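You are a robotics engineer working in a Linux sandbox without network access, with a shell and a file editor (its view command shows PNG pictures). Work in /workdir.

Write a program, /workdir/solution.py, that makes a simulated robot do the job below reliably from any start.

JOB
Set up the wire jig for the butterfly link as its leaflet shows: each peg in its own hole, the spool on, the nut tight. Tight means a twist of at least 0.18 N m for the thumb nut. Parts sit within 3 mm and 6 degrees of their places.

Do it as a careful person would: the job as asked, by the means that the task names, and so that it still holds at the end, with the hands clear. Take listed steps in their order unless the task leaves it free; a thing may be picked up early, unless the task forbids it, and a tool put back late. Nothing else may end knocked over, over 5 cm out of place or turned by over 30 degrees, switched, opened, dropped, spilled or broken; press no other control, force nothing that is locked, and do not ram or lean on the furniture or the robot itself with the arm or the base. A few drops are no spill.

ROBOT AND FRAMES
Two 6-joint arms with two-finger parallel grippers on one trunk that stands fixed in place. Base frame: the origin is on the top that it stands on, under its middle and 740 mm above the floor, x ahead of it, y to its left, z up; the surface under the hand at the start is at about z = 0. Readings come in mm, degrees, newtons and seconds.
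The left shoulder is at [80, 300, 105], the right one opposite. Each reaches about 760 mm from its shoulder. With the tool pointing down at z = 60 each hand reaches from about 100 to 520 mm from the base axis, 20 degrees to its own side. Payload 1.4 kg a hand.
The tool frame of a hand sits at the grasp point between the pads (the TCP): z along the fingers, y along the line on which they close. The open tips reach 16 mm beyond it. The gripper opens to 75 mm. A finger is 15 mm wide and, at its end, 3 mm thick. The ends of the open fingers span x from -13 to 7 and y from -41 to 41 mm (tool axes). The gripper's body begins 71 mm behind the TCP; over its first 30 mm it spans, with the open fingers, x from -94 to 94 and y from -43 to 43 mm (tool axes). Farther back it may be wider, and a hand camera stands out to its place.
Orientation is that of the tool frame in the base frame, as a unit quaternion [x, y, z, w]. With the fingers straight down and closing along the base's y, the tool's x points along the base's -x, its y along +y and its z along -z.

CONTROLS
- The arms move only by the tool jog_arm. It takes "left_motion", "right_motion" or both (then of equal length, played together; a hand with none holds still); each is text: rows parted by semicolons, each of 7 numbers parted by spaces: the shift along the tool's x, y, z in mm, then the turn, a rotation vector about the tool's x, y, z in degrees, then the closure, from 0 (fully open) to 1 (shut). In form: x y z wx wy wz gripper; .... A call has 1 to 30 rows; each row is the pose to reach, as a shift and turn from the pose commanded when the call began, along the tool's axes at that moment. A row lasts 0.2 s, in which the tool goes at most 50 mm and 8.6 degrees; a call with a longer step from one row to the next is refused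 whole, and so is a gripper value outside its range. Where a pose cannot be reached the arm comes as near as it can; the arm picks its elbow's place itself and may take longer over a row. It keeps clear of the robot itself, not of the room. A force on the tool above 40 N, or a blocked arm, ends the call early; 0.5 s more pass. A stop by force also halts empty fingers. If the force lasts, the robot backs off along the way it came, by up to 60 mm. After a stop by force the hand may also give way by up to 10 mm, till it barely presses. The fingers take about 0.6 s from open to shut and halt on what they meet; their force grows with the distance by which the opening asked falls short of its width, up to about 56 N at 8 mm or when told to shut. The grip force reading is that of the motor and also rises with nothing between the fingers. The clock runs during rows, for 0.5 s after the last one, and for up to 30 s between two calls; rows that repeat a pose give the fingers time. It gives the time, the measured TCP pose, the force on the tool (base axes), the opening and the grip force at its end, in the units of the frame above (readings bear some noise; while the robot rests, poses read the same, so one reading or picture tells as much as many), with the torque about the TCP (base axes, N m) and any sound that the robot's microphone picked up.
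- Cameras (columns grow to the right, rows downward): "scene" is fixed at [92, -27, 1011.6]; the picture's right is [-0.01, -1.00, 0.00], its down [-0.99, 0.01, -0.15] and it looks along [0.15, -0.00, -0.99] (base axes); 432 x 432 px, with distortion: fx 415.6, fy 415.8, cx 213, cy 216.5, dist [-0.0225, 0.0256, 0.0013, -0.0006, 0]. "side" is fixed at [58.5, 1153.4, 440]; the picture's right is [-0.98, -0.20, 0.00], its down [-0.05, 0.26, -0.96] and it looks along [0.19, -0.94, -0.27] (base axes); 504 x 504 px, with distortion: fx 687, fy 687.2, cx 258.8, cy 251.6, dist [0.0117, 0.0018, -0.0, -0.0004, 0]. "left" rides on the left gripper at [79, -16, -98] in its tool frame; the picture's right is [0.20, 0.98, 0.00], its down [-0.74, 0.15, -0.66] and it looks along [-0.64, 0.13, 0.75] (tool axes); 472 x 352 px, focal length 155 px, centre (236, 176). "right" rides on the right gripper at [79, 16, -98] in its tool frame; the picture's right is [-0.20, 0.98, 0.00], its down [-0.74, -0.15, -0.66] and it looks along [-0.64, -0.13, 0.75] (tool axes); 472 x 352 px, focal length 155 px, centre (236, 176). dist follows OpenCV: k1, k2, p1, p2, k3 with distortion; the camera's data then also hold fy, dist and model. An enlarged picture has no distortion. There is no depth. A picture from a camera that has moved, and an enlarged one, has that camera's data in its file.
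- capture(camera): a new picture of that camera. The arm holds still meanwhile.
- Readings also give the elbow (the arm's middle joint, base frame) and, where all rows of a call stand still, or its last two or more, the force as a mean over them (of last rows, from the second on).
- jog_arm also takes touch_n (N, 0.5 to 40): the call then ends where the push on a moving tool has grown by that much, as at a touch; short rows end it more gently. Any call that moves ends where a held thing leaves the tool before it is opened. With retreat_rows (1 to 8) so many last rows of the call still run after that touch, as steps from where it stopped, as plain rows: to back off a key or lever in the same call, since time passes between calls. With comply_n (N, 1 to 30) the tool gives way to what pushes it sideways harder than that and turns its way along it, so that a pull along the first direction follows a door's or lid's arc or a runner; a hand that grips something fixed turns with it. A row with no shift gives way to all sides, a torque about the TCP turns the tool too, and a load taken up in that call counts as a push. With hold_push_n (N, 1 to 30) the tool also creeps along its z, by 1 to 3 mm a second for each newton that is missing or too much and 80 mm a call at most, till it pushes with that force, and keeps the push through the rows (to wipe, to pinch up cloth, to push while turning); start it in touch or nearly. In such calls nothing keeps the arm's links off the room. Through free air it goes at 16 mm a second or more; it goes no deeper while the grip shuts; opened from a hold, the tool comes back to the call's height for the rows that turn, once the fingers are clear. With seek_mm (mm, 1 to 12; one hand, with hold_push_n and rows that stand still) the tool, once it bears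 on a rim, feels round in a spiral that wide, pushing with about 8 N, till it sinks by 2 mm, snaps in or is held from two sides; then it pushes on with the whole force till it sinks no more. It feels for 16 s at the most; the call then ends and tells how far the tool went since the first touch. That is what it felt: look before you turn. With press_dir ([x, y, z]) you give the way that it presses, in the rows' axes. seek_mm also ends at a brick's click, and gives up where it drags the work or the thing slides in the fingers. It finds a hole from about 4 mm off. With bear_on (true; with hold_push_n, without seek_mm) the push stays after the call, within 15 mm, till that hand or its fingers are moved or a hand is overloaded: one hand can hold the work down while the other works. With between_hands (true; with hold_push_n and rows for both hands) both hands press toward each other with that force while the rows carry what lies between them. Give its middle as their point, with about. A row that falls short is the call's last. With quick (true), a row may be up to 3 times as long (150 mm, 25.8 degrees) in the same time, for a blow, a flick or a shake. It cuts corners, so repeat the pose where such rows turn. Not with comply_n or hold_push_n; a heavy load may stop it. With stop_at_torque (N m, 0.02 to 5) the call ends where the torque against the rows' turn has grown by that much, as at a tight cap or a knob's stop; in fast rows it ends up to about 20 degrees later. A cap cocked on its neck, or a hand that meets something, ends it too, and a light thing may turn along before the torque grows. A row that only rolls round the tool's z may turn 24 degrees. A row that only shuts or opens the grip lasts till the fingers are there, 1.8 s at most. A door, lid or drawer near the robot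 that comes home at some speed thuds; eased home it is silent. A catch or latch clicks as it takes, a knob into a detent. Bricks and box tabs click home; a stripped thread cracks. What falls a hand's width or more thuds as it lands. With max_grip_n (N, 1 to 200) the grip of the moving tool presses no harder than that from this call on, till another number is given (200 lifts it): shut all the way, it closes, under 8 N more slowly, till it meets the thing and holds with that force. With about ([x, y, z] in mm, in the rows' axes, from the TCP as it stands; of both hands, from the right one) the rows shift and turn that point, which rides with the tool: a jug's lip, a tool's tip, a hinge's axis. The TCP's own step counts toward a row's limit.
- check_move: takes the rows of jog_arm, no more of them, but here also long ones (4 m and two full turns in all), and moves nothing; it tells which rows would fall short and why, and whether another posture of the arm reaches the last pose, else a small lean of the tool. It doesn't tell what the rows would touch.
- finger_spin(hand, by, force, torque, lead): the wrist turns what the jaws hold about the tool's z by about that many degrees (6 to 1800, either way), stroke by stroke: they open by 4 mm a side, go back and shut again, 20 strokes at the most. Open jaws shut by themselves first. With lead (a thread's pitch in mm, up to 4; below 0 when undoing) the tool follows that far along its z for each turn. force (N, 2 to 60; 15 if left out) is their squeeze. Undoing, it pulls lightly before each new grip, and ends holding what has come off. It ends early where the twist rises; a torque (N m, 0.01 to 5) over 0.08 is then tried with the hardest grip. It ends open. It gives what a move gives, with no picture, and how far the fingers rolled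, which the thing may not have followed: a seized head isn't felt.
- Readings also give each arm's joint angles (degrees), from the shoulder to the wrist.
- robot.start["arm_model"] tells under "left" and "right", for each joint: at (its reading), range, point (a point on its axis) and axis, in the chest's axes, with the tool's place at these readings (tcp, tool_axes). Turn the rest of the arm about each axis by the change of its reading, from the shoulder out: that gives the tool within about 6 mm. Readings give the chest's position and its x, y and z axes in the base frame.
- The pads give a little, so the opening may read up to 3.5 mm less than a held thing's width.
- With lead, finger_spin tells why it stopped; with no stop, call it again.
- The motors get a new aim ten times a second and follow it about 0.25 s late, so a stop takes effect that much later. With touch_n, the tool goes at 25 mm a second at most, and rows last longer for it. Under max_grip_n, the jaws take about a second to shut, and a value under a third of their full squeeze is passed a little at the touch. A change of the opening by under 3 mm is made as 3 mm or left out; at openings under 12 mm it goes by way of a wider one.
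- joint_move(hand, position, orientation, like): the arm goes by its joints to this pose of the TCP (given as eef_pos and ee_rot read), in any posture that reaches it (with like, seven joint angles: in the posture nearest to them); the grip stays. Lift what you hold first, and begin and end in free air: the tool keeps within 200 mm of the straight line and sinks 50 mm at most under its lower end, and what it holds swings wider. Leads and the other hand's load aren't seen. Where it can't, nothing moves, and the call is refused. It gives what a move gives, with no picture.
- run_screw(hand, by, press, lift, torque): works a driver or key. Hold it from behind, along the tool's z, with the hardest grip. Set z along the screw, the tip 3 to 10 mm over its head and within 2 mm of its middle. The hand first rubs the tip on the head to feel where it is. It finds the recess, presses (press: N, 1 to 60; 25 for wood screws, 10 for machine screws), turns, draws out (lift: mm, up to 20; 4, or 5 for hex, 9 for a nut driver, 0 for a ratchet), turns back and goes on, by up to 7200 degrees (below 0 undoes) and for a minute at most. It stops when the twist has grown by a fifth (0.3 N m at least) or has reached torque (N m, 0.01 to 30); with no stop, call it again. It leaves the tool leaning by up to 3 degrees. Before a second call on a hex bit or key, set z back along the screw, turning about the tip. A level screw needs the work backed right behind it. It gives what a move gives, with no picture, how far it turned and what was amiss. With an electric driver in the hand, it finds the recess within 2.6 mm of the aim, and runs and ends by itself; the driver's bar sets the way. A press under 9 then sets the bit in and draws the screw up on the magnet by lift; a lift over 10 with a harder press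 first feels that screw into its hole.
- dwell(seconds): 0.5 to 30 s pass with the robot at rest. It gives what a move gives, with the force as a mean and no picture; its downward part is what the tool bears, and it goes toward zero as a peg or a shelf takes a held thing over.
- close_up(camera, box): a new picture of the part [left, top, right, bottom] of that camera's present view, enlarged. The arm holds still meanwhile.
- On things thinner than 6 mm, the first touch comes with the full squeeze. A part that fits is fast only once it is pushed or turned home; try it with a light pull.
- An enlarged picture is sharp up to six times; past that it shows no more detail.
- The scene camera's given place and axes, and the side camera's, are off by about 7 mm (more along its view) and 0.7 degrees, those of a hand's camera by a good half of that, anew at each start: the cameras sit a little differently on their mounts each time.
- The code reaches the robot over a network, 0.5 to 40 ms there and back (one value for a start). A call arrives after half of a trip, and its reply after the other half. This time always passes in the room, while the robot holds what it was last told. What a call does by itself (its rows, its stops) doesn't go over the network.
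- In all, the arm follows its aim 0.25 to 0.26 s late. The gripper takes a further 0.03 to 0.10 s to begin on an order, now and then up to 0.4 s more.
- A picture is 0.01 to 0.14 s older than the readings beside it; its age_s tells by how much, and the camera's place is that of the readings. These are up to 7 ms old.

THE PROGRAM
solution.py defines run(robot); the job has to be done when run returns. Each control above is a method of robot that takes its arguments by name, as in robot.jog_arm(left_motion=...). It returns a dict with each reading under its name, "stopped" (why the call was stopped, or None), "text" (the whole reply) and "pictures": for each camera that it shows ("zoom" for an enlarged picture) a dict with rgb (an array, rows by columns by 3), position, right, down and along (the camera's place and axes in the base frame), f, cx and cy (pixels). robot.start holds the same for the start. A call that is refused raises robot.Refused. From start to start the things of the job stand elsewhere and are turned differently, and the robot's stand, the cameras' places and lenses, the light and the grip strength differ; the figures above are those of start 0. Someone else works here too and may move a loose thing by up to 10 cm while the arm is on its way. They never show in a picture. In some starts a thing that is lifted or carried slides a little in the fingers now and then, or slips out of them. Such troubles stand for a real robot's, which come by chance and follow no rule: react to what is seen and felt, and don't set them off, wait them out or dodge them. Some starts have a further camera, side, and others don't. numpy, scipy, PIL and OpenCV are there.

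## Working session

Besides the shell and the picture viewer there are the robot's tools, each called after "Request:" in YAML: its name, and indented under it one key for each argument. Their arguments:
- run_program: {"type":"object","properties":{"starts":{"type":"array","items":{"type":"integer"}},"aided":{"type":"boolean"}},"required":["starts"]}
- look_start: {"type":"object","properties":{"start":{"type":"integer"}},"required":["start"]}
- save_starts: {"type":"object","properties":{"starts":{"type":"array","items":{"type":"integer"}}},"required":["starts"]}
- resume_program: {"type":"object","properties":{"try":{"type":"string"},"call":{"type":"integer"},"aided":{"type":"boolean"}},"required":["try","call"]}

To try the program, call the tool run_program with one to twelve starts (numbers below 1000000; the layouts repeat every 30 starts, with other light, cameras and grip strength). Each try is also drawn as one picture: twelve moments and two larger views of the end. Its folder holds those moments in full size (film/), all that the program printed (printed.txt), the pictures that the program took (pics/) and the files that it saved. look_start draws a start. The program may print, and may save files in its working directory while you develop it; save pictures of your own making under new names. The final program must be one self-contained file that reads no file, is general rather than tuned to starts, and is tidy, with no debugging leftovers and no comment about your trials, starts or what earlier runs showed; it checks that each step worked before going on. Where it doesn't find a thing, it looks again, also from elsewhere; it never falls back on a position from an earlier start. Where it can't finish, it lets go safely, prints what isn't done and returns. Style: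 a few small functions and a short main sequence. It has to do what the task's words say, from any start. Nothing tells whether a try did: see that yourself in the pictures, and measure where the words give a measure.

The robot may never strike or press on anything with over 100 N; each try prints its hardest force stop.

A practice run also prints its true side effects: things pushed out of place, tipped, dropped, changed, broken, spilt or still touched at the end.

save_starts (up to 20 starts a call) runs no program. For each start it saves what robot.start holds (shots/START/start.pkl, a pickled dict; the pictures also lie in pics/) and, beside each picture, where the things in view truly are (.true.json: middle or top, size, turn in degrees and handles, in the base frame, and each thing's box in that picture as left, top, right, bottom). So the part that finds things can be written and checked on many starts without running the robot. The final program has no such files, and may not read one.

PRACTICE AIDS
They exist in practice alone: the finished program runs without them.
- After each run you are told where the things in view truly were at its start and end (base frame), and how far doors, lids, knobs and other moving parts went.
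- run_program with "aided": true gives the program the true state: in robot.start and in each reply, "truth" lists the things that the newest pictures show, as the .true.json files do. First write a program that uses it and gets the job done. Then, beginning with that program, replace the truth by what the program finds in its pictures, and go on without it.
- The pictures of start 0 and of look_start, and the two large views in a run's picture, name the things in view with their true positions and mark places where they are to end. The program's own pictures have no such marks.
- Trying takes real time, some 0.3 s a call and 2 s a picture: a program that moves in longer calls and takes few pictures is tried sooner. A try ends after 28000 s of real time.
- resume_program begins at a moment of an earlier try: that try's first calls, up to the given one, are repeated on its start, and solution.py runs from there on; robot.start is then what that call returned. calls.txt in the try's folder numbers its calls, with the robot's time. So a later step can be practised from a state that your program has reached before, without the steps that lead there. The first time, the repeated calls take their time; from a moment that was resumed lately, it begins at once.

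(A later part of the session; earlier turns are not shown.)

View /workdir/my/a.png

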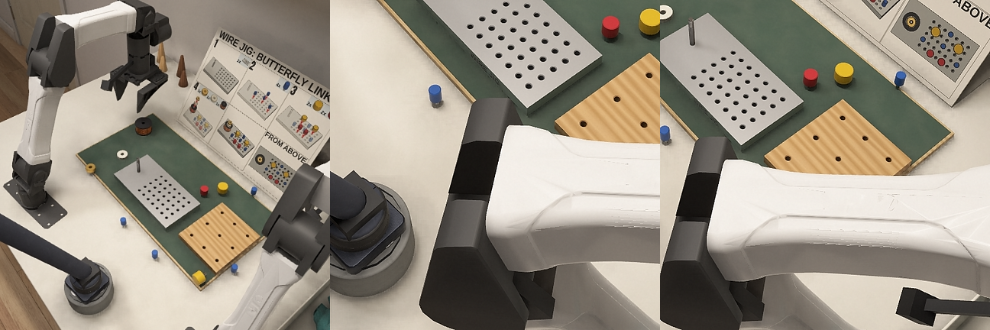

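```bash
cd /workdir && cp my/final_v2.py solution.py && wc -l src/*.py && cat src/s2c_survey.py src/s5_cell.py
```

```text
   93 src/s0_head.py
  133 src/s1_geom.py
  206 src/s2_view.py
  206 src/s2b_parts.py
   56 src/s2c_survey.py
  216 src/s3_arm.py
  128 src/s4_plan.py
  152 src/s5_cell.py
  286 src/s6_grasp.py
  382 src/s7_act.py
 1858 total
def distinct(scores, scale):
    """The scores, capped by how much they fall off 5 mm away; along a mere straight edge they do not."""
    ring = np.abs(np.hypot(*np.mgrid[-6 * scale:6 * scale + 1, -6 * scale:6 * scale + 1]) - 5 * scale) < .7
    return np.minimum(scores, 2.5 * (scores - [cv2.dilate(layer, ring.astype(np.uint8)) for layer in scores]))


def may_be_loose(cell, centre, eye):
    """Whether something seen there is within reach, and neither a known part nor the furniture."""
    sight = centre + unit(eye - centre) * np.arange(-30, 100, 3)[:, None]
    known = any(part.distance(sight).min() < 2 for part in cell.parts)
    in_reach = min(norm(centre - arm.foot) for arm in cell.arms) < 620
    return in_reach and not known and room_distance(cell, sight[sight[:, 2] >= centre[2]]).min() > -6


def likely_places(cell, kind, tiles):
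    """The places in the tiles (view, centre, radius) that look most like that kind of part."""
    axes, found, places = directions(22.5 if kind in ("collar", "nut") else 30, 90), [], []
    for view, centre, radius in tiles:
        scores, ray = match(view, kind, centre, radius, axes, 1)
        scores = distinct(scores, 1)
        best = scores.max(0)
        peaks = np.argwhere((best == ndimage.maximum_filter(best, 15)) & (best > .4))
        found += [(best[row, col], axes[scores[:, row, col].argmax()], view.eye, ray(row, col)) for row, col in peaks]
    for _, axis, eye, ray in sorted(found, key=lambda peak: -peak[0]):
        centre = resting(kind, axis, eye, ray).centre
        if may_be_loose(cell, centre, eye) and all(norm((centre - other)[:2]) > 13 for other in places):
            places.append(centre)
            yield centre


def seen_from_afar(kind, view, centre):
    axes = all_axes(kind)
    scores, ray = match(view, kind, centre, 10, axes, 2)
    scores[0] += .1
    middle = np.s_[:, 9:-9, 9:-9]
    i, row, col = np.unravel_index(scores[middle].argmax(), scores[middle].shape)
    seen = locate(resting(kind, axes[i], view.eye, ray(row + 9, col + 9)), view, 6, axes, [3, 3, 3, 4, 4, 4])
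    upright = seen.tilt < (13 if seen.shape.bore else 22)
    part = resting(kind, UP if upright else levelled(seen, view).axis, view.eye, seen.centre - view.eye)
    part.score = distinct(scores[i:i + 1], 2)[middle][0, row, col] - doubt(seen, view)
    return part


def survey(cell, tiles):
    """Add to the known parts those that the tiles show. From afar, a place where a try has failed counts for less."""
    arm = tiles[0][0].arm
    for kind in ("blue", "red", "spool", "yellow", "nut", "collar"):
        missing = len(PATTERN.get(kind, [kind])) - sum(part.kind == kind for part in cell.parts)
        places = itertools.islice(likely_places(cell, kind, tiles), missing and missing + 3)
        found = [seen_from_afar(kind, look(cell, arm, place, 44), place) for place in places]
        note('survey', kind, [(p.centre.round(0).tolist(), round(p.tilt), round(float(p.score), 2)) for p in found])  #dbg
        for part in found:
            part.score -= 0 if arm else .08 * sum(norm(pose[:3, 3] - part.centre) < 30 for pose in cell.failures)
        cell.parts += [part for part in sorted(found, key=lambda part: -part.score)[:missing] if part.score > (.8 if arm else .62)]


# ---------------------------------------------------------------- the robot in its room

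class Cell:
    """The robot, its latest readings and what is known of the things before it."""

    def __init__(self, robot):
        self.robot, self.state = robot, robot.start
        self.base, self.scene_pose, self.parts = np.eye(4), np.eye(4), []
        self.attempt, self.failures = np.eye(4), []
        self.arms = [Arm(self, "left"), Arm(self, "right")]

    def other(self, arm):
        return self.arms[arm is self.arms[0]]

    def loose(self, kind):
        return [part for part in self.parts if part.kind == kind and not part.fitted]

    def call(self, control, **arguments):
        try:
            reply = getattr(self.robot, control)(**arguments)
        except self.robot.Refused as refusal:
            raise Trouble(f"{control} was refused: {refusal}") from refusal
        if "left_eef_pos" in reply:
            self.state = reply
        return reply


def postures_over(arm, place, slants):
    """For each swing and pitch, a posture about so from which the hand's camera overlooks the place."""
    hand = hand_spheres(OPEN, arm.side)
    for swing, pitch in slants:
        for scale, extra in itertools.product((1, .6, .3), (0, 10, 20, -20)):
            pose = tool_pose(place, heading_from(arm, place) + swing * scale, pitch + extra) @ shift([-25, 0, -115])
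            joints = arm.solve(pose, margin=5.)
            if joints is not None and clearance(arm, joints, hand) > 25:
                yield joints
                break


def finger_outline():
    """Points on the open fingers' outline in the tool frame, and the outline's direction there."""
    corners = np.array([[7, 7.35, -10.8], [7, 2.7, TIP], [7, 0, TIP], [-5, 0, TIP], [-28.5, 0, -14]]) + [0, OPEN / 2, 0]
    edges = [np.c_[np.linspace(a, b, count + 2)[1:-1] * [1, sign, 1], np.tile(unit(a - b) * [sign, 1, sign], (count, 1))]
             for sign in (1, -1) for a, b, count in zip(corners, corners[1:], (16, 3, 8, 16))]
    return np.hsplit(np.vstack(edges), 2)


def find_lens(arm, views):
    """The camera's pose in the tool frame, from the fingers' outline against several backgrounds."""
    view, (points, along), error = views[0], finger_outline(), np.zeros(6)
    view.rgb, view.pose = np.mean([other.rgb for other in views], axis=0), arm.mount
    normals = unit(view.pixels(points + along) - view.pixels(points))[:, ::-1] * [1, -1]
    local, light = apply(inv(arm.mount), points), np.log(view.smooth.mean(2) + 10)
    for step in (2.5, .8):
        trials = error[:3] + step * np.array(list(itertools.product(range(-6, 7), repeat=3))) * [1, 1, 1.5]
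        pixels = view.project(local - trials[:, None])
        contrast = sample(light, pixels + 3 * step * normals) - sample(light, pixels - 3 * step * normals)
        error[:3] = trials[np.tanh(3 * contrast).mean(1).argmax()]

    def seen(values):
        return view.project(apply(inv(screw(values)), local))

    for reach in (5, 3, 2):
        pixels = seen(error)
        offsets, clear = edge_offsets(view, pixels, normals, reach)
        error = least_squares(lambda values: np.r_[2 * clear * (((seen(values) - pixels) * normals).sum(1) - offsets),
                                                   values / np.repeat([8, .3], 3)], error, loss="soft_l1").x
    return arm.mount @ screw(error)


def fit_errors(cell, sights):
    """Find the robot's place and each arm's offsets from sights of the jig."""
    base = cell.base
    spread = np.r_[25, 25, 1, np.tile([1.2, .5, 1.2, 2.5, 2.5, 2.5, 2, 1, 2.5, .4, .4, .4, 4, 4, 4], 2)]

    def adopt(values):
        cell.base = base @ screw([*values[:2], 0, 0, 0, values[2]])
        for arm, own in zip(cell.arms, values[3:].reshape(2, -1)):
            arm.offsets, arm.tool_error = own[:6], screw(own[6:12])
            arm.stand_error = own[12:] + (arm.home_pose - arm.chain(arm.home + arm.offsets)[0])[:3, 3]

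    def errors(values):
        adopt(values)
        misses = [unscrew(inv(view.arm.corrected(view.reading, view.joints)) @ view.pose @ inv(view.arm.lens)) for view in sights]
        return np.r_[values / spread, (misses / np.array([.6, .6, .6, .2, .25, .4])).ravel()]

    adopt(least_squares(errors, np.zeros(len(spread)), loss="soft_l1", f_scale=2.).x)


def calibrate(cell):
    """Let each hand's camera look at its fingers and at the jig, and learn the arm's errors from that."""
    sights = []
    for arm in cell.arms:
        fingers, before = [], len(sights)
        for joints in postures_over(arm, HOLES.mean(0), ((0, 8), (-60, 15), (60, 15), (15, 35), (-25, 0))):
            with contextlib.suppress(Trouble):
                travel(arm, joints)
                fingers.append(look_at_hand(arm, [0, 0, 10], 58))
                leeway = 25 if len(sights) > before else 70
                view = look(cell, arm, HOLES.mean(0), 60 + leeway)
                if len(register(view, leeway, (30, 10))) >= 31:
                    sights.append(view)
                    fit_errors(cell, sights)
        choose_parking(arm)
        park(arm)
        if len(sights) < before + 2:
            raise Trouble(f"the {arm.name} camera did not see the jig")
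        arm.lens = find_lens(arm, fingers)
        fit_errors(cell, sights)


def follow_jig(cell):
    """With both arms out of the way, see anew where the jig is, since it may slide."""
    for arm in cell.arms:
        park(arm)
    view = look(cell, None, HOLES.mean(0), 90)
    if len(register(view, 9, (4, .3))) >= 12:
        moved = view.pose @ inv(cell.scene_pose)
        moved = screw([*(apply(moved, HOLES) - HOLES).mean(0)[:2], 0, 0, 0, unscrew(moved)[5]])
        note('jig moved', unscrew(moved))  #dbg
        cell.base, cell.scene_pose = moved @ cell.base, moved @ cell.scene_pose


def look_around(cell):
    """See whether the fitted pegs are still in their holes, and where the loose parts are."""
    follow_jig(cell)
    view = look(cell, None, HOLES.mean(0), 90)
    note('still', [round(float(locate(part, view, 3, [], [2] * 6).score), 2) for part in cell.parts if part.fitted and not part.shape.bore])  #dbg
    cell.parts = [part for part in cell.parts if part.fitted and (part.shape.bore or locate(part, view, 3, [], [2] * 6).score > .7)]
    if len(cell.parts) < len(SEATS):
        survey(cell, [(look(cell, None, centre, 175), centre, 150) for centre in TILES])


def search(cell, seat):
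    """Look farther out for the part that the seat lacks, and then from the hands."""
    survey(cell, [(look(cell, None, centre, 175), centre, 150) for centre in OUTER_TILES])
    for x, y in itertools.product(range(-330, 400, 140), (-170, -40, 90, 190)):
        if cell.loose(seat.kind):
            return
        centre = np.array([x, y, 15.])
        arm = min(cell.arms, key=lambda arm: norm(arm.foot - centre))
        spots = [centre + [*offset, 0] for offset in itertools.product((-35, 35), repeat=2)]
        for joints in postures_over(arm, centre, [(0, 25)]):
            park(cell.other(arm))
            with contextlib.suppress(Trouble):
                travel(arm, joints)
                survey(cell, [(look(cell, arm, spot, 65), spot, 45) for spot in spots])
    if not cell.loose(seat.kind):
        cell.failures.clear()
        raise Trouble(f"no {seat.name} is to be seen")
```

```bash
cd /workdir && cat src/s0_head.py src/s2_view.py src/s2b_parts.py src/s4_plan.py
```

```text
"""Set up the wire jig for the butterfly link.

Units are mm, degrees and newtons. All places are in the jig's frame: the origin lies on the table
under the middle of the plate, x runs from the stud toward the holes, y toward the leaflet, z up.
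A part's frame has its origin in the middle of its body and z along its axis, up when it is fitted.
"""
import contextlib
import copy
import functools
import itertools
from dataclasses import dataclass

import cv2
import numpy as np
from scipy import ndimage
from scipy.optimize import differential_evolution, least_squares
from scipy.spatial import cKDTree
from scipy.spatial.transform import Rotation

inv, norm = np.linalg.inv, np.linalg.norm
UP = np.array([0., 0., 1.])

# ---------------------------------------------------------------- the kit and its leaflet

PLATE_TOP = 28.
HOLES = np.array([[-21.5 + 18 * col, 36. - 18 * row, PLATE_TOP] for row in range(5) for col in range(7)])
STUD = np.array([-72.5, 0., PLATE_TOP])
STUD_TOP = 82.
BOARD = np.array([[-252., -90, 0], [268, 190, 10]])
PLATE = np.array([[-107.5, -56, 0], [107.5, 56, PLATE_TOP]])
RACK = np.array([[138., -42, 0], [266, 102, 25]])
BASKET = np.array([[429., -105, 0], [680, 215, 90]])
SIDE_WALL = 680.
LEAFLET_FOOT, LEAFLET_SPAN, LEAFLET_LEAN = 212., (-235., 270.), np.radians(27)
TILES = np.array([[x, y, 15.] for x in (-270, -70, 130, 330) for y in (-120, 105)])
OUTER_TILES = np.array([[x, y, 15.] for x, y in [(-480, -100), (-480, 130), (-370, 330), (400, 330),
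                                                 (-100, -320), (130, -320), (330, -320)]])
PITCH, NUT_TWIST = 1.25, .27

# (row, column) in the leaflet's view from above; the stud lies beside column 0
PATTERN = {"blue": [(2, 3), (0, 3), (3, 0), (3, 6)], "yellow": [(1, 1), (1, 5)], "red": [(4, 2), (4, 4)]}


@dataclass(frozen=True)
class Shape:
    """A solid of revolution: a body about the origin and, under it, a thinner stem (pin or boss)."""
    radius: float
    half: float
    stem_radius: float
    stem: float
    bore: float
    chamfer_contrast: float
    profile: tuple

    @property
    def size(self):
        return norm(self.profile, axis=1).max()

    @property
    def girth(self):
        """About the length of its outline."""
        return 7 * self.radius + 4 * self.half

    @property
    def propped(self):
        """Its tilt when it lies on the rim of its body and the end of its stem."""
        return 90 - np.degrees(np.arctan2(self.radius - self.stem_radius, self.stem - .7))

    def surface(self):
        angles = np.radians(np.arange(0, 360, 15))
        return np.vstack([np.c_[r * np.cos(angles), r * np.sin(angles), z + 0 * angles] for r, z in self.profile])


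def peg_shape(r):
    corners = (0, -20), (2.1, -20), (3, -18.8), (3, -9), (r, -8.8), (r, 8), (r - 1, 9), (0, 9)
    return Shape(r, 9., 3., 11., 0., .3, tuple((.99 * r, .99 * z) for r, z in corners))


SHAPES = {
    "blue": peg_shape(7.), "yellow": peg_shape(13.), "red": peg_shape(10.),
    "spool": Shape(25., 15., 0., 0., 4.5, .4, ((4.5, -15), (25, -15), (25, -12), (21.8, -12), (21.8, 12), (25, 12),
                                               (25, 15), (5.5, 15), (4.5, 14))),
    "collar": Shape(15., 4.5, 0., 0., 4.5, .4, ((5.5, -4.5), (14.4, -4.5), (15, -3.9), (15, 3.9), (14.4, 4.5),
                                                (5.5, 4.5), (4.5, 3.5), (4.5, -3.5))),
    "nut": Shape(13., 4.5, 7., 5., 4.1, .6, ((4.9, -9.3), (7, -9.3), (7, -4.5), (12, -4.45), (13.2, -3.6),
                                             (13.2, 3.6), (12, 4.5), (4.9, 4.5), (4.1, 3.7), (4.1, -8.5))),
}


class Trouble(Exception):
    """A step that did not work."""


# ---------------------------------------------------------------- pictures

class View:
    """An enlarged picture and the pose from which it was taken."""

    def __init__(self, picture, pose, arm=None):
        self.rgb, self.pose, self.arm = picture["rgb"].astype(np.float32), pose, arm
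        self.f, self.middle = picture["f"], np.array([picture["cx"], picture["cy"]]) - .5
        if arm:
            self.reading, self.joints, self.opening = camera_pose(picture) @ inv(arm.mount), arm.joints, arm.opening

    @property
    def eye(self):
        return self.pose[:3, 3]

    def project(self, local):
        return self.middle + self.f * local[..., :2] / np.maximum(local[..., 2:], 1.)

    def pixels(self, points):
        return self.project((points - self.eye) @ self.pose[:3, :3])

    def rays(self, pixels):
        flat = (np.asarray(pixels, float) - self.middle) / self.f
        return unit(np.concatenate([flat, np.ones_like(flat[..., :1])], -1) @ self.pose[:3, :3].T)

    def contains(self, pixels, border=0.):
        return ((pixels >= border) & (pixels <= np.array(self.rgb.shape[1::-1]) - 1 - border)).all(-1)

    def shows(self, points):
        """Which points lie in the picture and not behind a finger of the hand that took it."""
        shown = self.contains(self.pixels(points), 3)
        if self.arm:
            points, eye = apply(self.arm.lens @ inv(self.pose), points), self.arm.lens[:3, 3]
            x, y, z = (points[:, None] + (eye - points)[:, None] * np.linspace(0, .7, 45)[:, None]).T
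            depth = np.abs(y) - self.opening / 2
            shown &= ~((z < TIP + 1) & (x < 8) & (x > finger_back(z) - 1) & (depth > -.4) & (depth < 6.5 - .2 * z)).any(0)
        return shown

    def smooth(self):
        return cv2.GaussianBlur(self.rgb, (0, 0), .9)

    def facing(self, centre, radius, scale):
        """The view turned straight at the centre and cut to the radius, scale pixels to the mm."""
        view, half = copy.copy(self), int(radius * scale)
        view.pose, view.f = frame_along(centre - self.eye, self.eye), scale * norm(centre - self.eye)
        view.middle = np.array([half, half], float)
        grid = np.stack(np.meshgrid(*[np.arange(2 * half + 1)] * 2), -1)
        view.rgb = sample(cv2.GaussianBlur(self.rgb, (0, 0), .35 * self.f / view.f), self.pixels(self.eye + 100 * view.rays(grid)))
        return view

    def from_above(self, low, high, z, scale):
        """The picture as a map of the level z, scale pixels to the mm, and where it is covered."""
        xs, ys = np.meshgrid(np.arange(low[0], high[0], 1 / scale), np.arange(low[1], high[1], 1 / scale))
        pixels = self.pixels(np.stack([xs, ys, np.full_like(xs, z)], -1))
        return sample(self.rgb, pixels), self.contains(pixels)


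def sample(image, pixels):
    grid = pixels.astype(np.float32).reshape(len(pixels), -1, 2)
    values = cv2.remap(image, grid, None, cv2.INTER_LINEAR, borderMode=cv2.BORDER_REPLICATE)
    return values.reshape(pixels.shape[:-1] + image.shape[2:])


def close_up(cell, camera, pose, centre, radius):
    """An enlarged picture of the ball about the centre, by a camera at that pose."""
    whole = View(cell.robot.start["pictures"][camera], pose)
    corners = whole.pixels(centre + radius * directions(45, 180))
    size = np.array(whole.rgb.shape[1::-1])
    half = size / 2 * np.clip((np.ptp(corners, axis=0) / size).max(), 1 / 6, 1)
    middle = np.clip((corners.min(0) + corners.max(0)) / 2, half, size - half)
    box = [int(round(value)) for value in (*(middle - half), *(middle + half))]
    return cell.call("close_up", camera=camera, box=box)["pictures"]["zoom"]


def look(cell, arm, centre, radius):
    """A view of a place in the room from a hand's camera or, with no arm, from the scene camera."""
    if arm is None:
        return View(close_up(cell, "scene", cell.scene_pose, centre, radius), cell.scene_pose)
    picture = close_up(cell, arm.name, arm.pose @ arm.lens, centre, radius)
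    return View(picture, arm.local @ arm.corrected(camera_pose(picture) @ inv(arm.mount), arm.joints) @ arm.lens, arm)


def look_at_hand(arm, centre, radius):
    """A view in the tool frame."""
    return View(close_up(arm.cell, arm.name, arm.lens, np.array(centre), radius), arm.lens, arm)


# ---------------------------------------------------------------- finding the jig

def dark_spots(view, low, high, scale=3):
    """Middles of the round dark spots, as large as the jig's holes, at the level of its plate."""
    level = PLATE_TOP - 1
    image, covered = view.from_above(low, high, level, scale)
    grey = cv2.GaussianBlur(image.mean(2), (0, 0), .4 * scale)
    ground = cv2.morphologyEx(grey, cv2.MORPH_CLOSE, cv2.getStructuringElement(cv2.MORPH_ELLIPSE, (11 * scale,) * 2))
    dark = 1 - grey / (ground + 3)
    response = cv2.GaussianBlur(np.clip(dark - .25, 0, .3), (0, 0), 2 * scale)
    covered = ndimage.minimum_filter(covered, 11 * scale, mode="constant")
    peaks = (response == ndimage.maximum_filter(response, 8 * scale)) & (response > .07) & covered
    spots, reach = [], 5 * scale
    for row, col in np.argwhere(peaks):
        patch = np.clip(dark[row - reach:row + reach + 1, col - reach:col + reach + 1] - .65 * dark[row, col], 0, .1)
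        if patch.any() and not patch[[0, -1]].any() and not patch[:, [0, -1]].any():
            spots.append([*(low + (ndimage.center_of_mass(patch)[::-1] + np.array([col, row]) - reach) / scale), level])
    return np.array(spots).reshape(-1, 3)


def match_grid(spots, max_shift):
    """Pair the spots with the jig's holes by growing the grid from a seed; gives both lists of indices."""
    best, grid = (0, [], []), HOLES[:, :2]
    if len(spots) < 8:
        return best[1:]
    tree = cKDTree(spots[:, :2])
    crowded = np.argsort(tree.query(spots[:, :2], 8)[0].sum(1))
    for seed, hole in itertools.product(spots[crowded[:3], :2], grid):
        if norm(seed - hole) > max_shift:
            continue
        placed = grid + seed - hole
        for reach, tolerance in ((27, 5), (45, 3), (200, 3), (200, 2)):
            gaps, nearest = tree.query(placed)
            good = (gaps < tolerance) & (norm(grid - hole, axis=1) < reach)
            warp = cv2.findHomography(grid[good], spots[nearest[good], :2])[0] if good.sum() >= 5 else None
            if warp is None:
                break
            placed = cv2.perspectiveTransform(grid[None], warp)[0]
        else:
            best = max(best, (good.sum() - .01 * norm(seed - hole), np.flatnonzero(good), nearest[good]), key=lambda m: m[0])
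    return best[1:]


def match_near(spots, max_shift, parts):
    """Pair the spots with empty holes nearby, by the shift on which most of them agree; a smaller shift is likelier."""
    offsets = spots - HOLES[:, None] + UP
    empty = np.array([[all(part.distance(hole + UP) > 0 for part in parts)] for hole in HOLES])
    holes, chosen = np.nonzero((norm(offsets, axis=2) < max_shift) & empty)
    votes = offsets[holes, chosen]
    agreeing = max(norm(votes[:, None] - votes, axis=2) < 2.5, key=lambda same: same.sum() - .15 * norm(votes[same].mean(0)), default=[])
    return holes[agreeing], chosen[agreeing]


def resect(view, points, pixels, spread):
    """The view's pose that best explains the pixels, given how far off it may be (mm, degrees)."""
    spread = np.repeat(spread, 3)

    def errors(step):
        seen = view.project(apply(inv(view.pose @ screw(step)), points))
        return np.r_[(seen - pixels).ravel() / .35, step / spread]

    return view.pose @ screw(least_squares(errors, np.zeros(6), loss="soft_l1").x)


def register(view, max_shift, spread, parts=()):
    """Correct the view's pose by the jig's holes; gives the indices of the holes that it shows."""
    low, high = HOLES.min(0)[:2] - max_shift - 10, HOLES.max(0)[:2] + max_shift + 10
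    spots = dark_spots(view, low, high)
    holes, chosen = match_grid(spots, max_shift) if max_shift > 15 else match_near(spots, max_shift, parts)
    if len(holes) < 5:
        return []
    view.pose = resect(view, HOLES[holes] - UP, view.pixels(spots[chosen]), spread)
    return holes


def grid_spots(view, middle, reach):
    """The dark spots about there whose nearest neighbours lie at the holes' spacing, and the heading of their rows."""
    spots = dark_spots(view, middle[:2] - reach, middle[:2] + reach, 2)
    links = (spots - spots[:, None]) @ [1, 1j, 0]
    linked = np.abs(np.abs(links) - 18) < 1.5
    in_grid = (linked.sum(1) >= 2) & ((np.abs(links) < 15).sum(1) == 1)
    return spots[in_grid], np.degrees(np.angle((links[linked & in_grid] ** 4).sum())) / 4


def jig_frame(view, middle):
    """The base in the jig's frame, or None. The stud's end is where the light plate goes on beyond the holes."""
    spots, heading = grid_spots(view, middle, 125)
    for quarter in range(4 if len(spots) >= 31 else 0):
        base = shift(HOLES.mean(0) * [1, 1, 0]) @ turn("z", -heading - 90 * quarter) @ shift(-spots.mean(0) * [1, 1, 0])
        holes, chosen = match_grid(apply(base, spots), 40)
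        if len(holes) < 31:
            continue
        base = shift((HOLES[holes] - apply(base, spots[chosen])).mean(0) * [1, 1, 0]) @ base
        ends = view.pixels(apply(inv(base), [[[x, y, PLATE_TOP] for y in range(-45, 46, 15)] for x in (-57, 122)]))
        at_stud, beyond = np.median(sample(view.smooth, ends).mean(2), axis=1)
        note('ends', len(holes), at_stud, beyond)  #dbg
        if view.contains(ends).all() and at_stud > 1.25 * beyond:
            return base
    return None


def find_jig(cell):
    """Place the robot and the scene camera in the jig's frame."""
    for middle in np.array([[290, y, PLATE_TOP] for y in (30, 200, -140)]):
        cell.scene_pose = camera_pose(cell.robot.start["pictures"]["scene"])
        spots, _ = grid_spots(look(cell, None, middle, 210), middle, 230)
        middle = np.median(spots, axis=0) if len(spots) else middle
        base = jig_frame(look(cell, None, middle, 170), middle)
        if base is None:
            continue
        cell.scene_pose = base @ cell.scene_pose
        view = look(cell, None, HOLES.mean(0), 90)
        if len(register(view, 8, (9, .7))) >= 25:
            cell.base, cell.scene_pose = base, view.pose
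            return
    raise Trouble("the jig was not found")


# ---------------------------------------------------------------- seeing the parts

def ramp(values, zero, one):
    return np.clip((values - zero) / (one - zero), 0, 1)


def tint(rgb, kind):
    """How much each pixel has the colour of that kind of part, from 0 to 1."""
    hue, saturation, value = cv2.split(cv2.cvtColor(rgb / 255, cv2.COLOR_RGB2HSV))

    def near(middle, width, least):
        return ramp(np.abs((hue - middle + 180) % 360 - 180), width + 4, width) * ramp(saturation, least - .12, least)

    if kind == "collar":
        return ramp(saturation, .36, .26) * ramp(value, .25, .45)
    if kind == "spool":
        return np.maximum(ramp(value, .6, .45) * (1 - near(125, 55, .15)), near(24, 10, .65))
    if kind == "nut":
        return np.maximum(near(48, 14, .56), ramp(value, .95, 1) * near(52, 14, .1))
    return near(*{"blue": (222, 18, .33), "red": (358, 10, .52), "yellow": (50, 10, .52)}[kind])


@functools.lru_cache(maxsize=None)
def own_outline(shape, polar, distance):
< truncated lines 324-359 >
...  return points, pixels, along[:, ::-1] * [1, -1], weights


def evidence(view, kind):
    """For each pixel, the direction of its edge (as a doubled angle) and whether it has the part's colour."""
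    image = cv2.GaussianBlur(np.log(view.rgb + 25), (0, 0), .7)
    image += image - image.mean(2, keepdims=True)
    slope = cv2.Sobel(image, -1, 1, 0) + 1j * cv2.Sobel(image, -1, 0, 1)
    field = (slope ** 2).sum(2) / ((np.abs(slope) ** 2).sum(2) + .25 ** 2)
    edges = cv2.GaussianBlur(np.dstack([field.real, field.imag]), (0, 0), 1)
    return np.dstack([edges, tint(view.rgb, kind)]).astype(np.float32)


def template(part, view, reach, shown):
    """What the evidence looks like about a part that lies in the middle of the view, as far as it is shown."""
    points, pixels, normals, weights = outline(part, view)
    pixels = np.round(pixels - view.middle + reach).astype(np.int32)
    weights = weights * shown[pixels[:, 1], pixels[:, 0]]
    doubled = (normals[:, 0] + 1j * normals[:, 1]) ** 2 * weights / part.shape.girth
    image = np.zeros((2 * reach + 1, 2 * reach + 1, 3), np.float32)
    np.add.at(image, (pixels[:, 1], pixels[:, 0], slice(0, 2)), np.c_[doubled.real, doubled.imag])
    body = np.zeros(image.shape[:2], np.float32)
    pin = ((points - part.centre) @ part.axis < -part.shape.half - .1) & (part.shape.bore == 0)
    cv2.fillConvexPoly(body, cv2.convexHull(pixels[~pin]), 1)
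    around = cv2.dilate(body, np.ones((5, 5))) - body
    image[..., 2] = shown * (.5 * body / body.sum() - .3 * (part.shape.bore == 0) * around / around.sum())
    return image, .25 * weights.sum() / part.shape.girth


def match(view, kind, centre, radius, axes, scale):
    """Score the part for each axis, row and column about the centre; also gives a place's line of sight."""
    size = SHAPES[kind].size + 3
    facing, reach = view.facing(centre, radius + size, scale), int(size * scale)
    field, scores, grid = evidence(facing, kind), [], np.mgrid[-reach:reach + 1, -reach:reach + 1].T
    shown = view.shows(view.eye + norm(centre - view.eye) * facing.rays(facing.middle + grid.reshape(-1, 2)))
    for axis in axes:
        image, cost = template(Part(kind, frame_along(axis, centre)), facing, reach, shown.reshape(grid.shape[:2]) | (radius > 10))
        scores.append(cv2.matchTemplate(field, image, cv2.TM_CCORR) - cost)
    return np.array(scores), lambda row, col: facing.rays([col + reach, row + reach])


def resting(kind, axis, eye, ray, height=60.):
    """The part, slid along a line of sight till it rests on something, as near to that height as it can."""
    rim = SHAPES[kind].surface() @ frame_along(axis, eye)[:3, :3].T
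    heights = np.arange(60., 0, -.5)
    centres = eye + ray * ((heights - eye[2]) / ray[2])[:, None]
    points = centres[:, None] + rim
    gaps = np.min([points[..., 2]] + [box_distance(points, box + [[2, 2, -50], [-2, -2, 0]]) for box in (BOARD, PLATE, RACK)], axis=2)
    contacts = [np.argmax(gap < .25) for gap in gaps if gap.min() < .25]
    return Part(kind, frame_along(axis, centres[min(contacts, key=lambda i: abs(heights[i] - height) - 3 * gaps[:, i].min())]))


def edge_offsets(view, pixels, normals, reach):
    """How far along its normal the nearest clear edge lies from each pixel, and how clear it is."""
    steps = np.arange(-np.ceil(reach) - 1, np.ceil(reach) + 1.1, .5)
    lines = sample(view.smooth, pixels[:, None] + normals[:, None] * steps[:, None])
    slope = np.gradient(lines, .5, axis=1)
    strength = norm(2 * slope - slope.mean(2, keepdims=True), axis=2) / (lines.mean((1, 2))[:, None] + 25)
    strength = ndimage.gaussian_filter1d(strength, 1.2, axis=1)
    left, middle, right = strength[:, :-2], strength[:, 1:-1], strength[:, 2:]
    merit = (middle >= left) * (middle > right) * np.sqrt(middle) * np.exp(-(steps[1:-1] / reach) ** 2)
    best = np.arange(len(pixels)), merit.argmax(1)
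    left, middle, right = left[best], middle[best], right[best]
    offsets = steps[1:-1][best[1]] + .25 * (right - left) / np.maximum(2 * middle - left - right, 1e-9)
    clear = (merit[best] > 0) * middle ** 2 / (middle ** 2 + .035 ** 2)
    return offsets * (clear > 0), clear


def refine(part, view, spread):
    """Fit the part's pose to the edges in the view. The spread (mm, degrees) tells how far off it may be."""
    prior, total, part = 1 / np.square(spread), np.zeros(6), Part(part.kind, part.pose)
    for reach in (2., 1.5, 1., 1., .7, .7, .5):
        points, pixels, normals, weights = outline(part, view)
        weights, scale = weights * view.shows(points), view.f / ((part.centre - view.eye) @ view.pose[:3, 2])
        offsets, clear = edge_offsets(view, pixels, normals, max(reach * scale, 1.5))
        pull = np.stack([((view.pixels(points + .01 * way) - pixels) * normals).sum(1) for way in np.eye(3)], 1) * 100
        slope = np.c_[pull, np.radians(np.cross(points - part.centre, pull))]
        agree = clear / (1 + (offsets / max(.35 * reach * scale, .6)) ** 2) ** 2
        trust = weights ** 2 * agree / (1 + .15 * scale) ** 2
        step = np.linalg.solve(np.diag(prior) + slope.T @ (slope * trust[:, None]), slope.T @ (trust * offsets) - prior * total)
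        total += step
        part.pose = screw(np.r_[part.centre + step[:3], step[3:]]) @ frame(part.pose[:3, :3])
    part.score = (weights * (agree - .25)).sum() / part.shape.girth
    return part


def locate(guess, view, radius, axes, spread):
    """The pose near the guess, starting from one of the axes or from the guess itself, that best explains the view."""
    axes = np.array([guess.axis, *axes])
    scores, ray = match(view, guess.kind, guess.centre, radius, axes, 2.)
    merits, found = scores.max((1, 2)), []
    ranked = np.argsort(-merits)
    stem_first, tilts = axes @ (guess.centre - view.eye) > 0, np.degrees(np.arccos(axes[:, 2].clip(-1, 1)))
    at_rest = np.abs(tilts - np.c_[[0, guess.shape.propped, 90, 180]]) < .01
    tried = {0, *ranked[:5]}.union(*(ranked[group[ranked]][:2] for group in (stem_first, ~stem_first, *at_rest)))
    for i, farther in itertools.product(tried, (-1.4, 0, 1.4)):
        sight = ray(*np.unravel_index(scores[i].argmax(), scores[i].shape))
        centre = view.eye + sight * (norm(guess.centre - view.eye) + farther * spread[2])
        part = refine(Part(guess.kind, frame_along(axes[i], centre)), view, spread)
        faint_boss = .35 * (part.kind == "nut") * ramp(part.axis @ sight, 0, .5)
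        likely = .15 * at_rest[:, i].any() - .01 * min(angle_between(part.axis, guess.axis), 8)
        found.append((merits[i] + 2.5 * part.score + faint_boss + likely, part))
        part.score += merits[i]
    return max(found, key=lambda option: option[0])[1]


def all_axes(kind):
    shape = SHAPES[kind]
    propped = [(turn("z", heading) @ turn("y", shape.propped))[:3, 2] for heading in range(0, 360, 10)]
    return np.vstack([directions(15, 180), propped]) if shape.stem else directions(15, 90)


def axes_near(axis):
    return directions(7, 14) @ frame_along(axis, (0, 0, 0))[:3, :3].T


def doubt(part, view):
    """How much better the brass nut explains what was located as a yellow peg."""
    if part.kind != "yellow":
        return 0.
    rival = locate(Part("nut", part.pose), view, 10, all_axes("nut"), [4] * 6)
    return 2 * max(0, rival.score - part.score - .2)


def levelled(part, view):
    """The part fitted again as standing or lying exactly, if it nearly does."""
    axis = -part.axis if part.tilt > 90 and not part.shape.stem else part.axis
    if 6 < part.tilt % 90 < 84:
        return Part(part.kind, frame_along(axis, part.centre), part.score)
    axis = axis * ([0, 0, 1] if abs(axis[2]) > .5 else [1, 1, 0])
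    return Part(part.kind, refine(Part(part.kind, frame_along(axis, part.centre)), view, [3, 3, 3, .4, .4, 5]).pose, part.score)


def slid(part, eye, centre, weights=np.eye(3)):
    """The part moved along its line of sight to where it is nearest to the centre."""
    ray = part.centre - eye
    return Part(part.kind, shift(ray * (ray @ weights @ (centre - part.centre)) / (ray @ weights @ ray)) @ part.pose, part.score)


def grounded(part, eye):
    """The part moved along its line of sight onto what it seems to rest on, or into the hole that it stands in."""
    top = resting(part.kind, part.axis, eye, part.centre - eye, part.centre[2]).centre
    in_hole = part.tilt < 10 and not part.shape.bore and top[2] > RACK[1, 2] + part.shape.half + 6
    rest = min([top, top - in_hole * part.shape.stem * UP], key=lambda centre: abs(centre[2] - part.centre[2]))
    return slid(part, eye, rest, np.diag(UP)) if abs(rest[2] - part.centre[2]) < 14 else part


# ---------------------------------------------------------------- keeping clear of things

def room_distance(cell, points, ignore=()):
    """Distance from each point to the table, the wall, the furniture, the robot's stands and the parts."""
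    x, y, z = points.T
    leaflet = np.maximum.reduce([(LEAFLET_FOOT - y) * np.cos(LEAFLET_LEAN) + z * np.sin(LEAFLET_LEAN),
                                 LEAFLET_SPAN[0] - x, x - LEAFLET_SPAN[1], z - 270])
    in_base = apply(inv(cell.base), points)
    found = [z, SIDE_WALL - x, leaflet, cylinder_distance(points - STUD * [1, 1, 0], 4, 0, STUD_TOP),
             cylinder_distance(in_base, 56, 0, 45), cylinder_distance(in_base, 40, 0, 90),
             cylinder_distance(in_base + np.outer(z, [.35, 0, 0]), 35, 0, 1000)]
    found += [box_distance(points, box) for box in (BOARD, PLATE, RACK, BASKET)]
    for arm in cell.arms:
        at_stand = in_base - (arm.points[0] + arm.stand_error) * [1, 1, 0]
        found += [box_distance(at_stand, STAND_PLATE), cylinder_distance(at_stand, 40, 0, 60), cylinder_distance(at_stand, 55, 60, 140)]
    around = np.array([points.min(0), points.max(0)])
    found += [part.distance(points) for part in cell.parts if part not in ignore and norm(part.centre - part.centre.clip(*around)) < 90]
    return np.min(found, axis=0)


def loaded_hand(arm):
    """The hand's spheres as it is now, with one for what it holds."""
    hand = hand_spheres(arm.opening, arm.side)
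    if arm.held is None:
        return hand
    shape = arm.held.shape
    return np.vstack([hand, [*arm.held.centre, np.hypot(shape.radius, shape.half)],
                      [*apply(arm.held.pose, [0, 0, -shape.half - shape.stem]), shape.stem_radius]])


def self_room(arm, joints, hand):
    """How well the hand keeps from where the robot, wary of its own upper arm, trunk and feet, would stop it."""
    tool, points, _ = arm.chain(joints)
    limbs = [(points[1], points[2], 34), (points[1], points[1] - UP, 40), (0 * UP, 40 * UP, 55)]
    limbs += [(*(other.points[0] + [[0, -82, -32], [0, 82, -32]]), 36) for other in arm.cell.arms]
    return 2 * min((segment_distance(apply(tool, hand[:, :3]), a, b) - radius - hand[:, 3]).min() for a, b, radius in limbs) - 7


def clearance(arm, joints, hand, ignore=()):
    """How far the arm keeps from the room, the trunk and itself."""
    centres, radii = arm.spheres(joints, hand)
    trunk = cylinder_distance(apply(inv(arm.cell.base), centres), 45, 0, 300)
    return min((np.minimum(room_distance(arm.cell, centres, ignore), trunk) - radii).min(), self_room(arm, joints, hand))


def gap_between(first, second):
    """The least gap between two sets of spheres."""
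    (a, radii_a), (b, radii_b) = first, second
    squares = (a * a).sum(1)[:, None] + (b * b).sum(1) - 2 * a @ b.T
    return (np.sqrt(np.maximum(squares, 0)) - radii_a[:, None] - radii_b).min()


def joint_line(arm, start, goal):
    """Joint readings from start to goal, in steps that fit a row and bowed away from the joints' ends."""
    def line(count):
        straight, bow = np.linspace(start, goal, count + 1), np.sin(np.linspace(0, np.pi, count + 1))[:, None]
        inside = straight.clip(arm.limits[:, 0] + 16, arm.limits[:, 1] - 16)
        return straight + bow * min(1, norm(goal - start) / 60) * (inside - straight)

    poses = [arm.chain(joints)[0] for joints in line(8)]
    steps = np.array([unscrew(inv(a) @ b) for a, b in zip(poses, poses[1:])])
    count = int(np.ceil(8 * max(norm(steps[:, :3], axis=1).max() / 36, norm(steps[:, 3:], axis=1).max() / 7, .01)))
    return list(line(count)[1:])


def raised(arm, joints, height):
    """A posture with the tool so much higher, leaning outward if it has to."""
    pose = arm.forward(joints)
    outward = unit((pose[:3, 3] - arm.foot) * [1, 1, 0])
    for lean in (0, 12, 25):
        goal = screw(np.r_[pose[:3, 3] + height * (UP - .3 * outward), np.cross(outward, UP) * lean]) @ frame(pose[:3, :3])
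        found = arm.solve(goal, joints)
        if found is not None:
            return found
    return joints


def travel(arm, goal):
    """Go to a posture by the shortest of some ways that keep clear of everything."""
    start, hand, other = arm.joints, loaded_hand(arm), arm.cell.other(arm)
    other_spheres = other.spheres(other.joints, loaded_hand(other))

    def room(joints):
        return min(clearance(arm, joints, hand), gap_between(arm.spheres(joints, hand), other_spheres))

    def ways():
        yield [start, goal]
        for height in (30, 60, 100):
            first, last = raised(arm, start, height), raised(arm, goal, height)
            yield from ([start, *stops, goal] for stops in ([first, last], [first], [last]))
            yield [start, first, np.r_[(first[0] + last[0]) / 2, -15, 100, 65, 90, (first[5] + last[5]) / 2], last, goal]
            yield [start, first, *[np.r_[joints[0], arm.parked[1:5], joints[5]] for joints in (first, last)], last, goal]

    ends, best = (room(start), room(goal)), (-np.inf, None)
    for stops in ways():
        path = [joints for a, b in zip(stops, stops[1:]) for joints in joint_line(arm, a, b)]
        checks = np.vstack([np.linspace(a, b, 3)[1:] for a, b in zip([start] + path, path)])
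        wanted = np.minimum.reduce([np.full(len(checks), 22.), ends[0] - 2 + 2. * np.arange(len(checks)),
                                    ends[1] - 2 + 2. * np.arange(len(checks))[::-1]])
        spare = min(room(joints) - least for joints, least in zip(checks, wanted))
        best = max(best, (spare, path), key=lambda way: way[0])
        if spare >= 0:
            break
    if best[0] < -14:
        raise Trouble(f"no clear way for the {arm.name} arm")
    arm.follow(best[1])


def choose_parking(arm):
    """Let the folded arm swing outward as far as the wall allows."""
    for swing in (20, 35, 45, 55):
        joints = np.r_[swing * arm.side * arm.axes[0, 2], arm.parked[1:]]
        centres, radii = arm.spheres(joints, loaded_hand(arm))
        if (centres[:, 0] + radii).max() < SIDE_WALL - 30:
            arm.parked = joints


def park(arm):
    """Fold the arm over its stand, out of the scene camera's way."""
    if np.abs(arm.joints - arm.parked).max() > 5:
        travel(arm, arm.parked)


def heading_from(arm, position):
    away = position - arm.foot
    return np.degrees(np.arctan2(away[1], away[0]))
```

```bash
cd /workdir && cat my/off.py my/build.sh my/final.sh my/sum.sh my/n.sh my/sub.py; ls; ls shots | wc -l; ls runs 2>/dev/null | tail -5
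```

```text
# offline helpers: exec this to get the program's namespace + log loading + replay
import glob,pickle,sys,os,time,json
sys.path.insert(0,'/workdir/my')
from sheet import sheet
exec(compile(''.join(open(f).read() for f in sorted(glob.glob('/workdir/src/s*.py'))),'/workdir/solution.py','exec'))
np.set_printoptions(precision=2, suppress=True, linewidth=200)
def note(*a): print(*a)
def load(run):
    d=glob.glob(f'/workdir/runs/{run}')[-1];st,notes=pickle.load(open(d+'/head.pkl','rb'))
    return st,[x for f in sorted(glob.glob(d+'/log[0-9]*.pkl')) for x in pickle.load(open(f,'rb'))],notes
def kind_of(name):
    for k in SHAPES:
        if k in name and 'cone' not in name: return k
class Replay:
    class Refused(Exception): pass
    def __init__(s,run): s.start,s.log,s.notes=load(run);s.i=0
    def __getattr__(s,name):
        def f(**k):
            n,kk,r=s.log[s.i];s.i+=1
            assert n==name,(s.i,n,name)
            if isinstance(r,str): raise s.Refused(r)
            return r
        return f
DSS=[1,3,4,9,10,12,13,14,16,17,30]
def ds(s):
    D=pickle.load(open(f'/workdir/my/ds_{s}.pkl','rb'))
    for v in D['fing']+D['tiles']+D['sights']+[t[k] for t in D['th'] for k in('scene','hand') if t[k]]: v.rgb=v.rgb.astype(np.float32)
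    return D
def bgr(v): return np.clip(v.rgb,0,255).astype(np.uint8)[...,::-1].copy()
def crop(im,c,h,out=None):
    r=cv2.getRectSubPix(im,(int(2*h),int(2*h)),(float(c[0]),float(c[1])))
    return cv2.resize(r,(out,out),interpolation=cv2.INTER_CUBIC) if out else r
def label(im,s): cv2.putText(im,s,(2,12),0,.4,(255,0,255));return im
def draw(v,p,out=128,rad=30,txt='',least=.2):
    c=v.pixels(p.centre);r=rad*v.f/((p.centre-v.eye)@v.pose[:3,2]);im=crop(bgr(v),c,r,out);k=out/int(2*r)
    pts,px,n,w=outline(p,v);w=w*v.shows(pts)
    for u,ww in zip(px,w):
        if ww>least: cv2.circle(im,tuple(np.round(((u-c)*k+out/2-.5)*16).astype(int)),4,(0,255,0) if ww>.9 else (255,0,255),-1,cv2.LINE_AA,4)
    return label(im,txt)
def shot(*a): pass
def mkview(e):
    import types
    v=View(e['pic'],e['pose']);v.arm=types.SimpleNamespace(lens=e['lens'],opening=e['opening']);v.opening=e['opening'];return v
def grid(ims,n,f):
    ims=ims+[ims[0]*0]*(-len(ims)%n);cv2.imwrite(f,np.vstack([np.hstack(ims[i:i+n]) for i in range(0,len(ims),n)]))
def at(rb,pts,i):
    """cell just before call i (1-based)"""
    cell=Cell(rb);cell.state=([rb.start]+[x[2] for x in rb.log[:i-1] if 'left_eef_pos' in x[2]])[-1];d=pts[i-1]
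    vars(cell).update(d['cell']);cell.parts=[Part(*p) for p in d['parts']]
    for a,(v,h) in zip(cell.arms,d['arms']): vars(a).update(v);a.held=h and Part(*h)
    return cell
def view_at(rb,pts,i):
    cell=at(rb,pts,i);nm,k,r=rb.log[i-1];pic=r['pictures']['zoom']
    if k['camera']=='scene': return cell,View(pic,cell.scene_pose)
    a=cell.arms[k['camera']=='right'];return cell,View(pic,a.local@a.corrected(camera_pose(pic)@inv(a.mount),a.joints)@a.lens,a)
def opened(run):
    d=glob.glob(f'/workdir/runs/{run}')[-1];return Replay(run),pickle.load(open(d+'/points.pkl','rb'))
def nominal(s):
    cell=pickle.load(open(f'/workdir/my/ds_{s}.pkl','rb'))['cell'];cell.failures=[]
    for a in cell.arms: a.local=np.eye(4);a.held=None
    return cell
#!/bin/bash
cd /workdir; cat src/s*.py "$@" my/devlog.py > solution.py; python3 -m py_compile solution.py
#!/bin/bash
cd /workdir; cat src/s*.py | grep -v '#dbg$' > solution.py; python3 -m py_compile solution.py
#!/bin/bash
# summary of runs: sum.sh 015
for d in /workdir/runs/$1*; do echo "== $(basename $d) $(grep -c SEATED $d/notes.txt) seated"; grep -E "TROUBLE|BLOCKED|seek|PRESS|TWISTS|DONE|Trouble|Error|meeting|lay |laid" $d/notes.txt | grep -v "raise " | cut -c1-${2:-170}; done
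#!/bin/bash
# notes of a run between two calls: n.sh 015_start0 170 212 [exclude]
awk -v a=$2 -v b=$3 '$1>=a && $1<=b' /workdir/runs/$1/notes.txt | grep -vE "${4:-zzzz}|survey [a-z]+ \[\]" | sed -E 's/raw \[[^]]*\] moved/mv/; s/([0-9]+[0-9]\.[0-9])[0-9]+/\1/g; s/ +/ /g; s/\[ /[/g; s/ \]/]/g; s/\.0,/,/g; s/, /,/g; s/\. / /g' | cut -c1-170
def sub(f, pairs):
    s=open('/workdir/src/'+f).read()
    for a,b in pairs:
        if isinstance(a,tuple):
            assert a[0] in s and (not a[1] or a[1] in s),(f,a)
            a=s[s.index(a[0]):s.index(a[1]) if a[1] else None]
        assert s.count(a)==1,(f,a)
        s=s.replace(a,b)
    open('/workdir/src/'+f,'w').write(s)
__pycache__
my
pics
runs
shots
solution.py
src
start0
20
035_start2020
035_start2022
035_start2026
035_start2027
036_start2001
```

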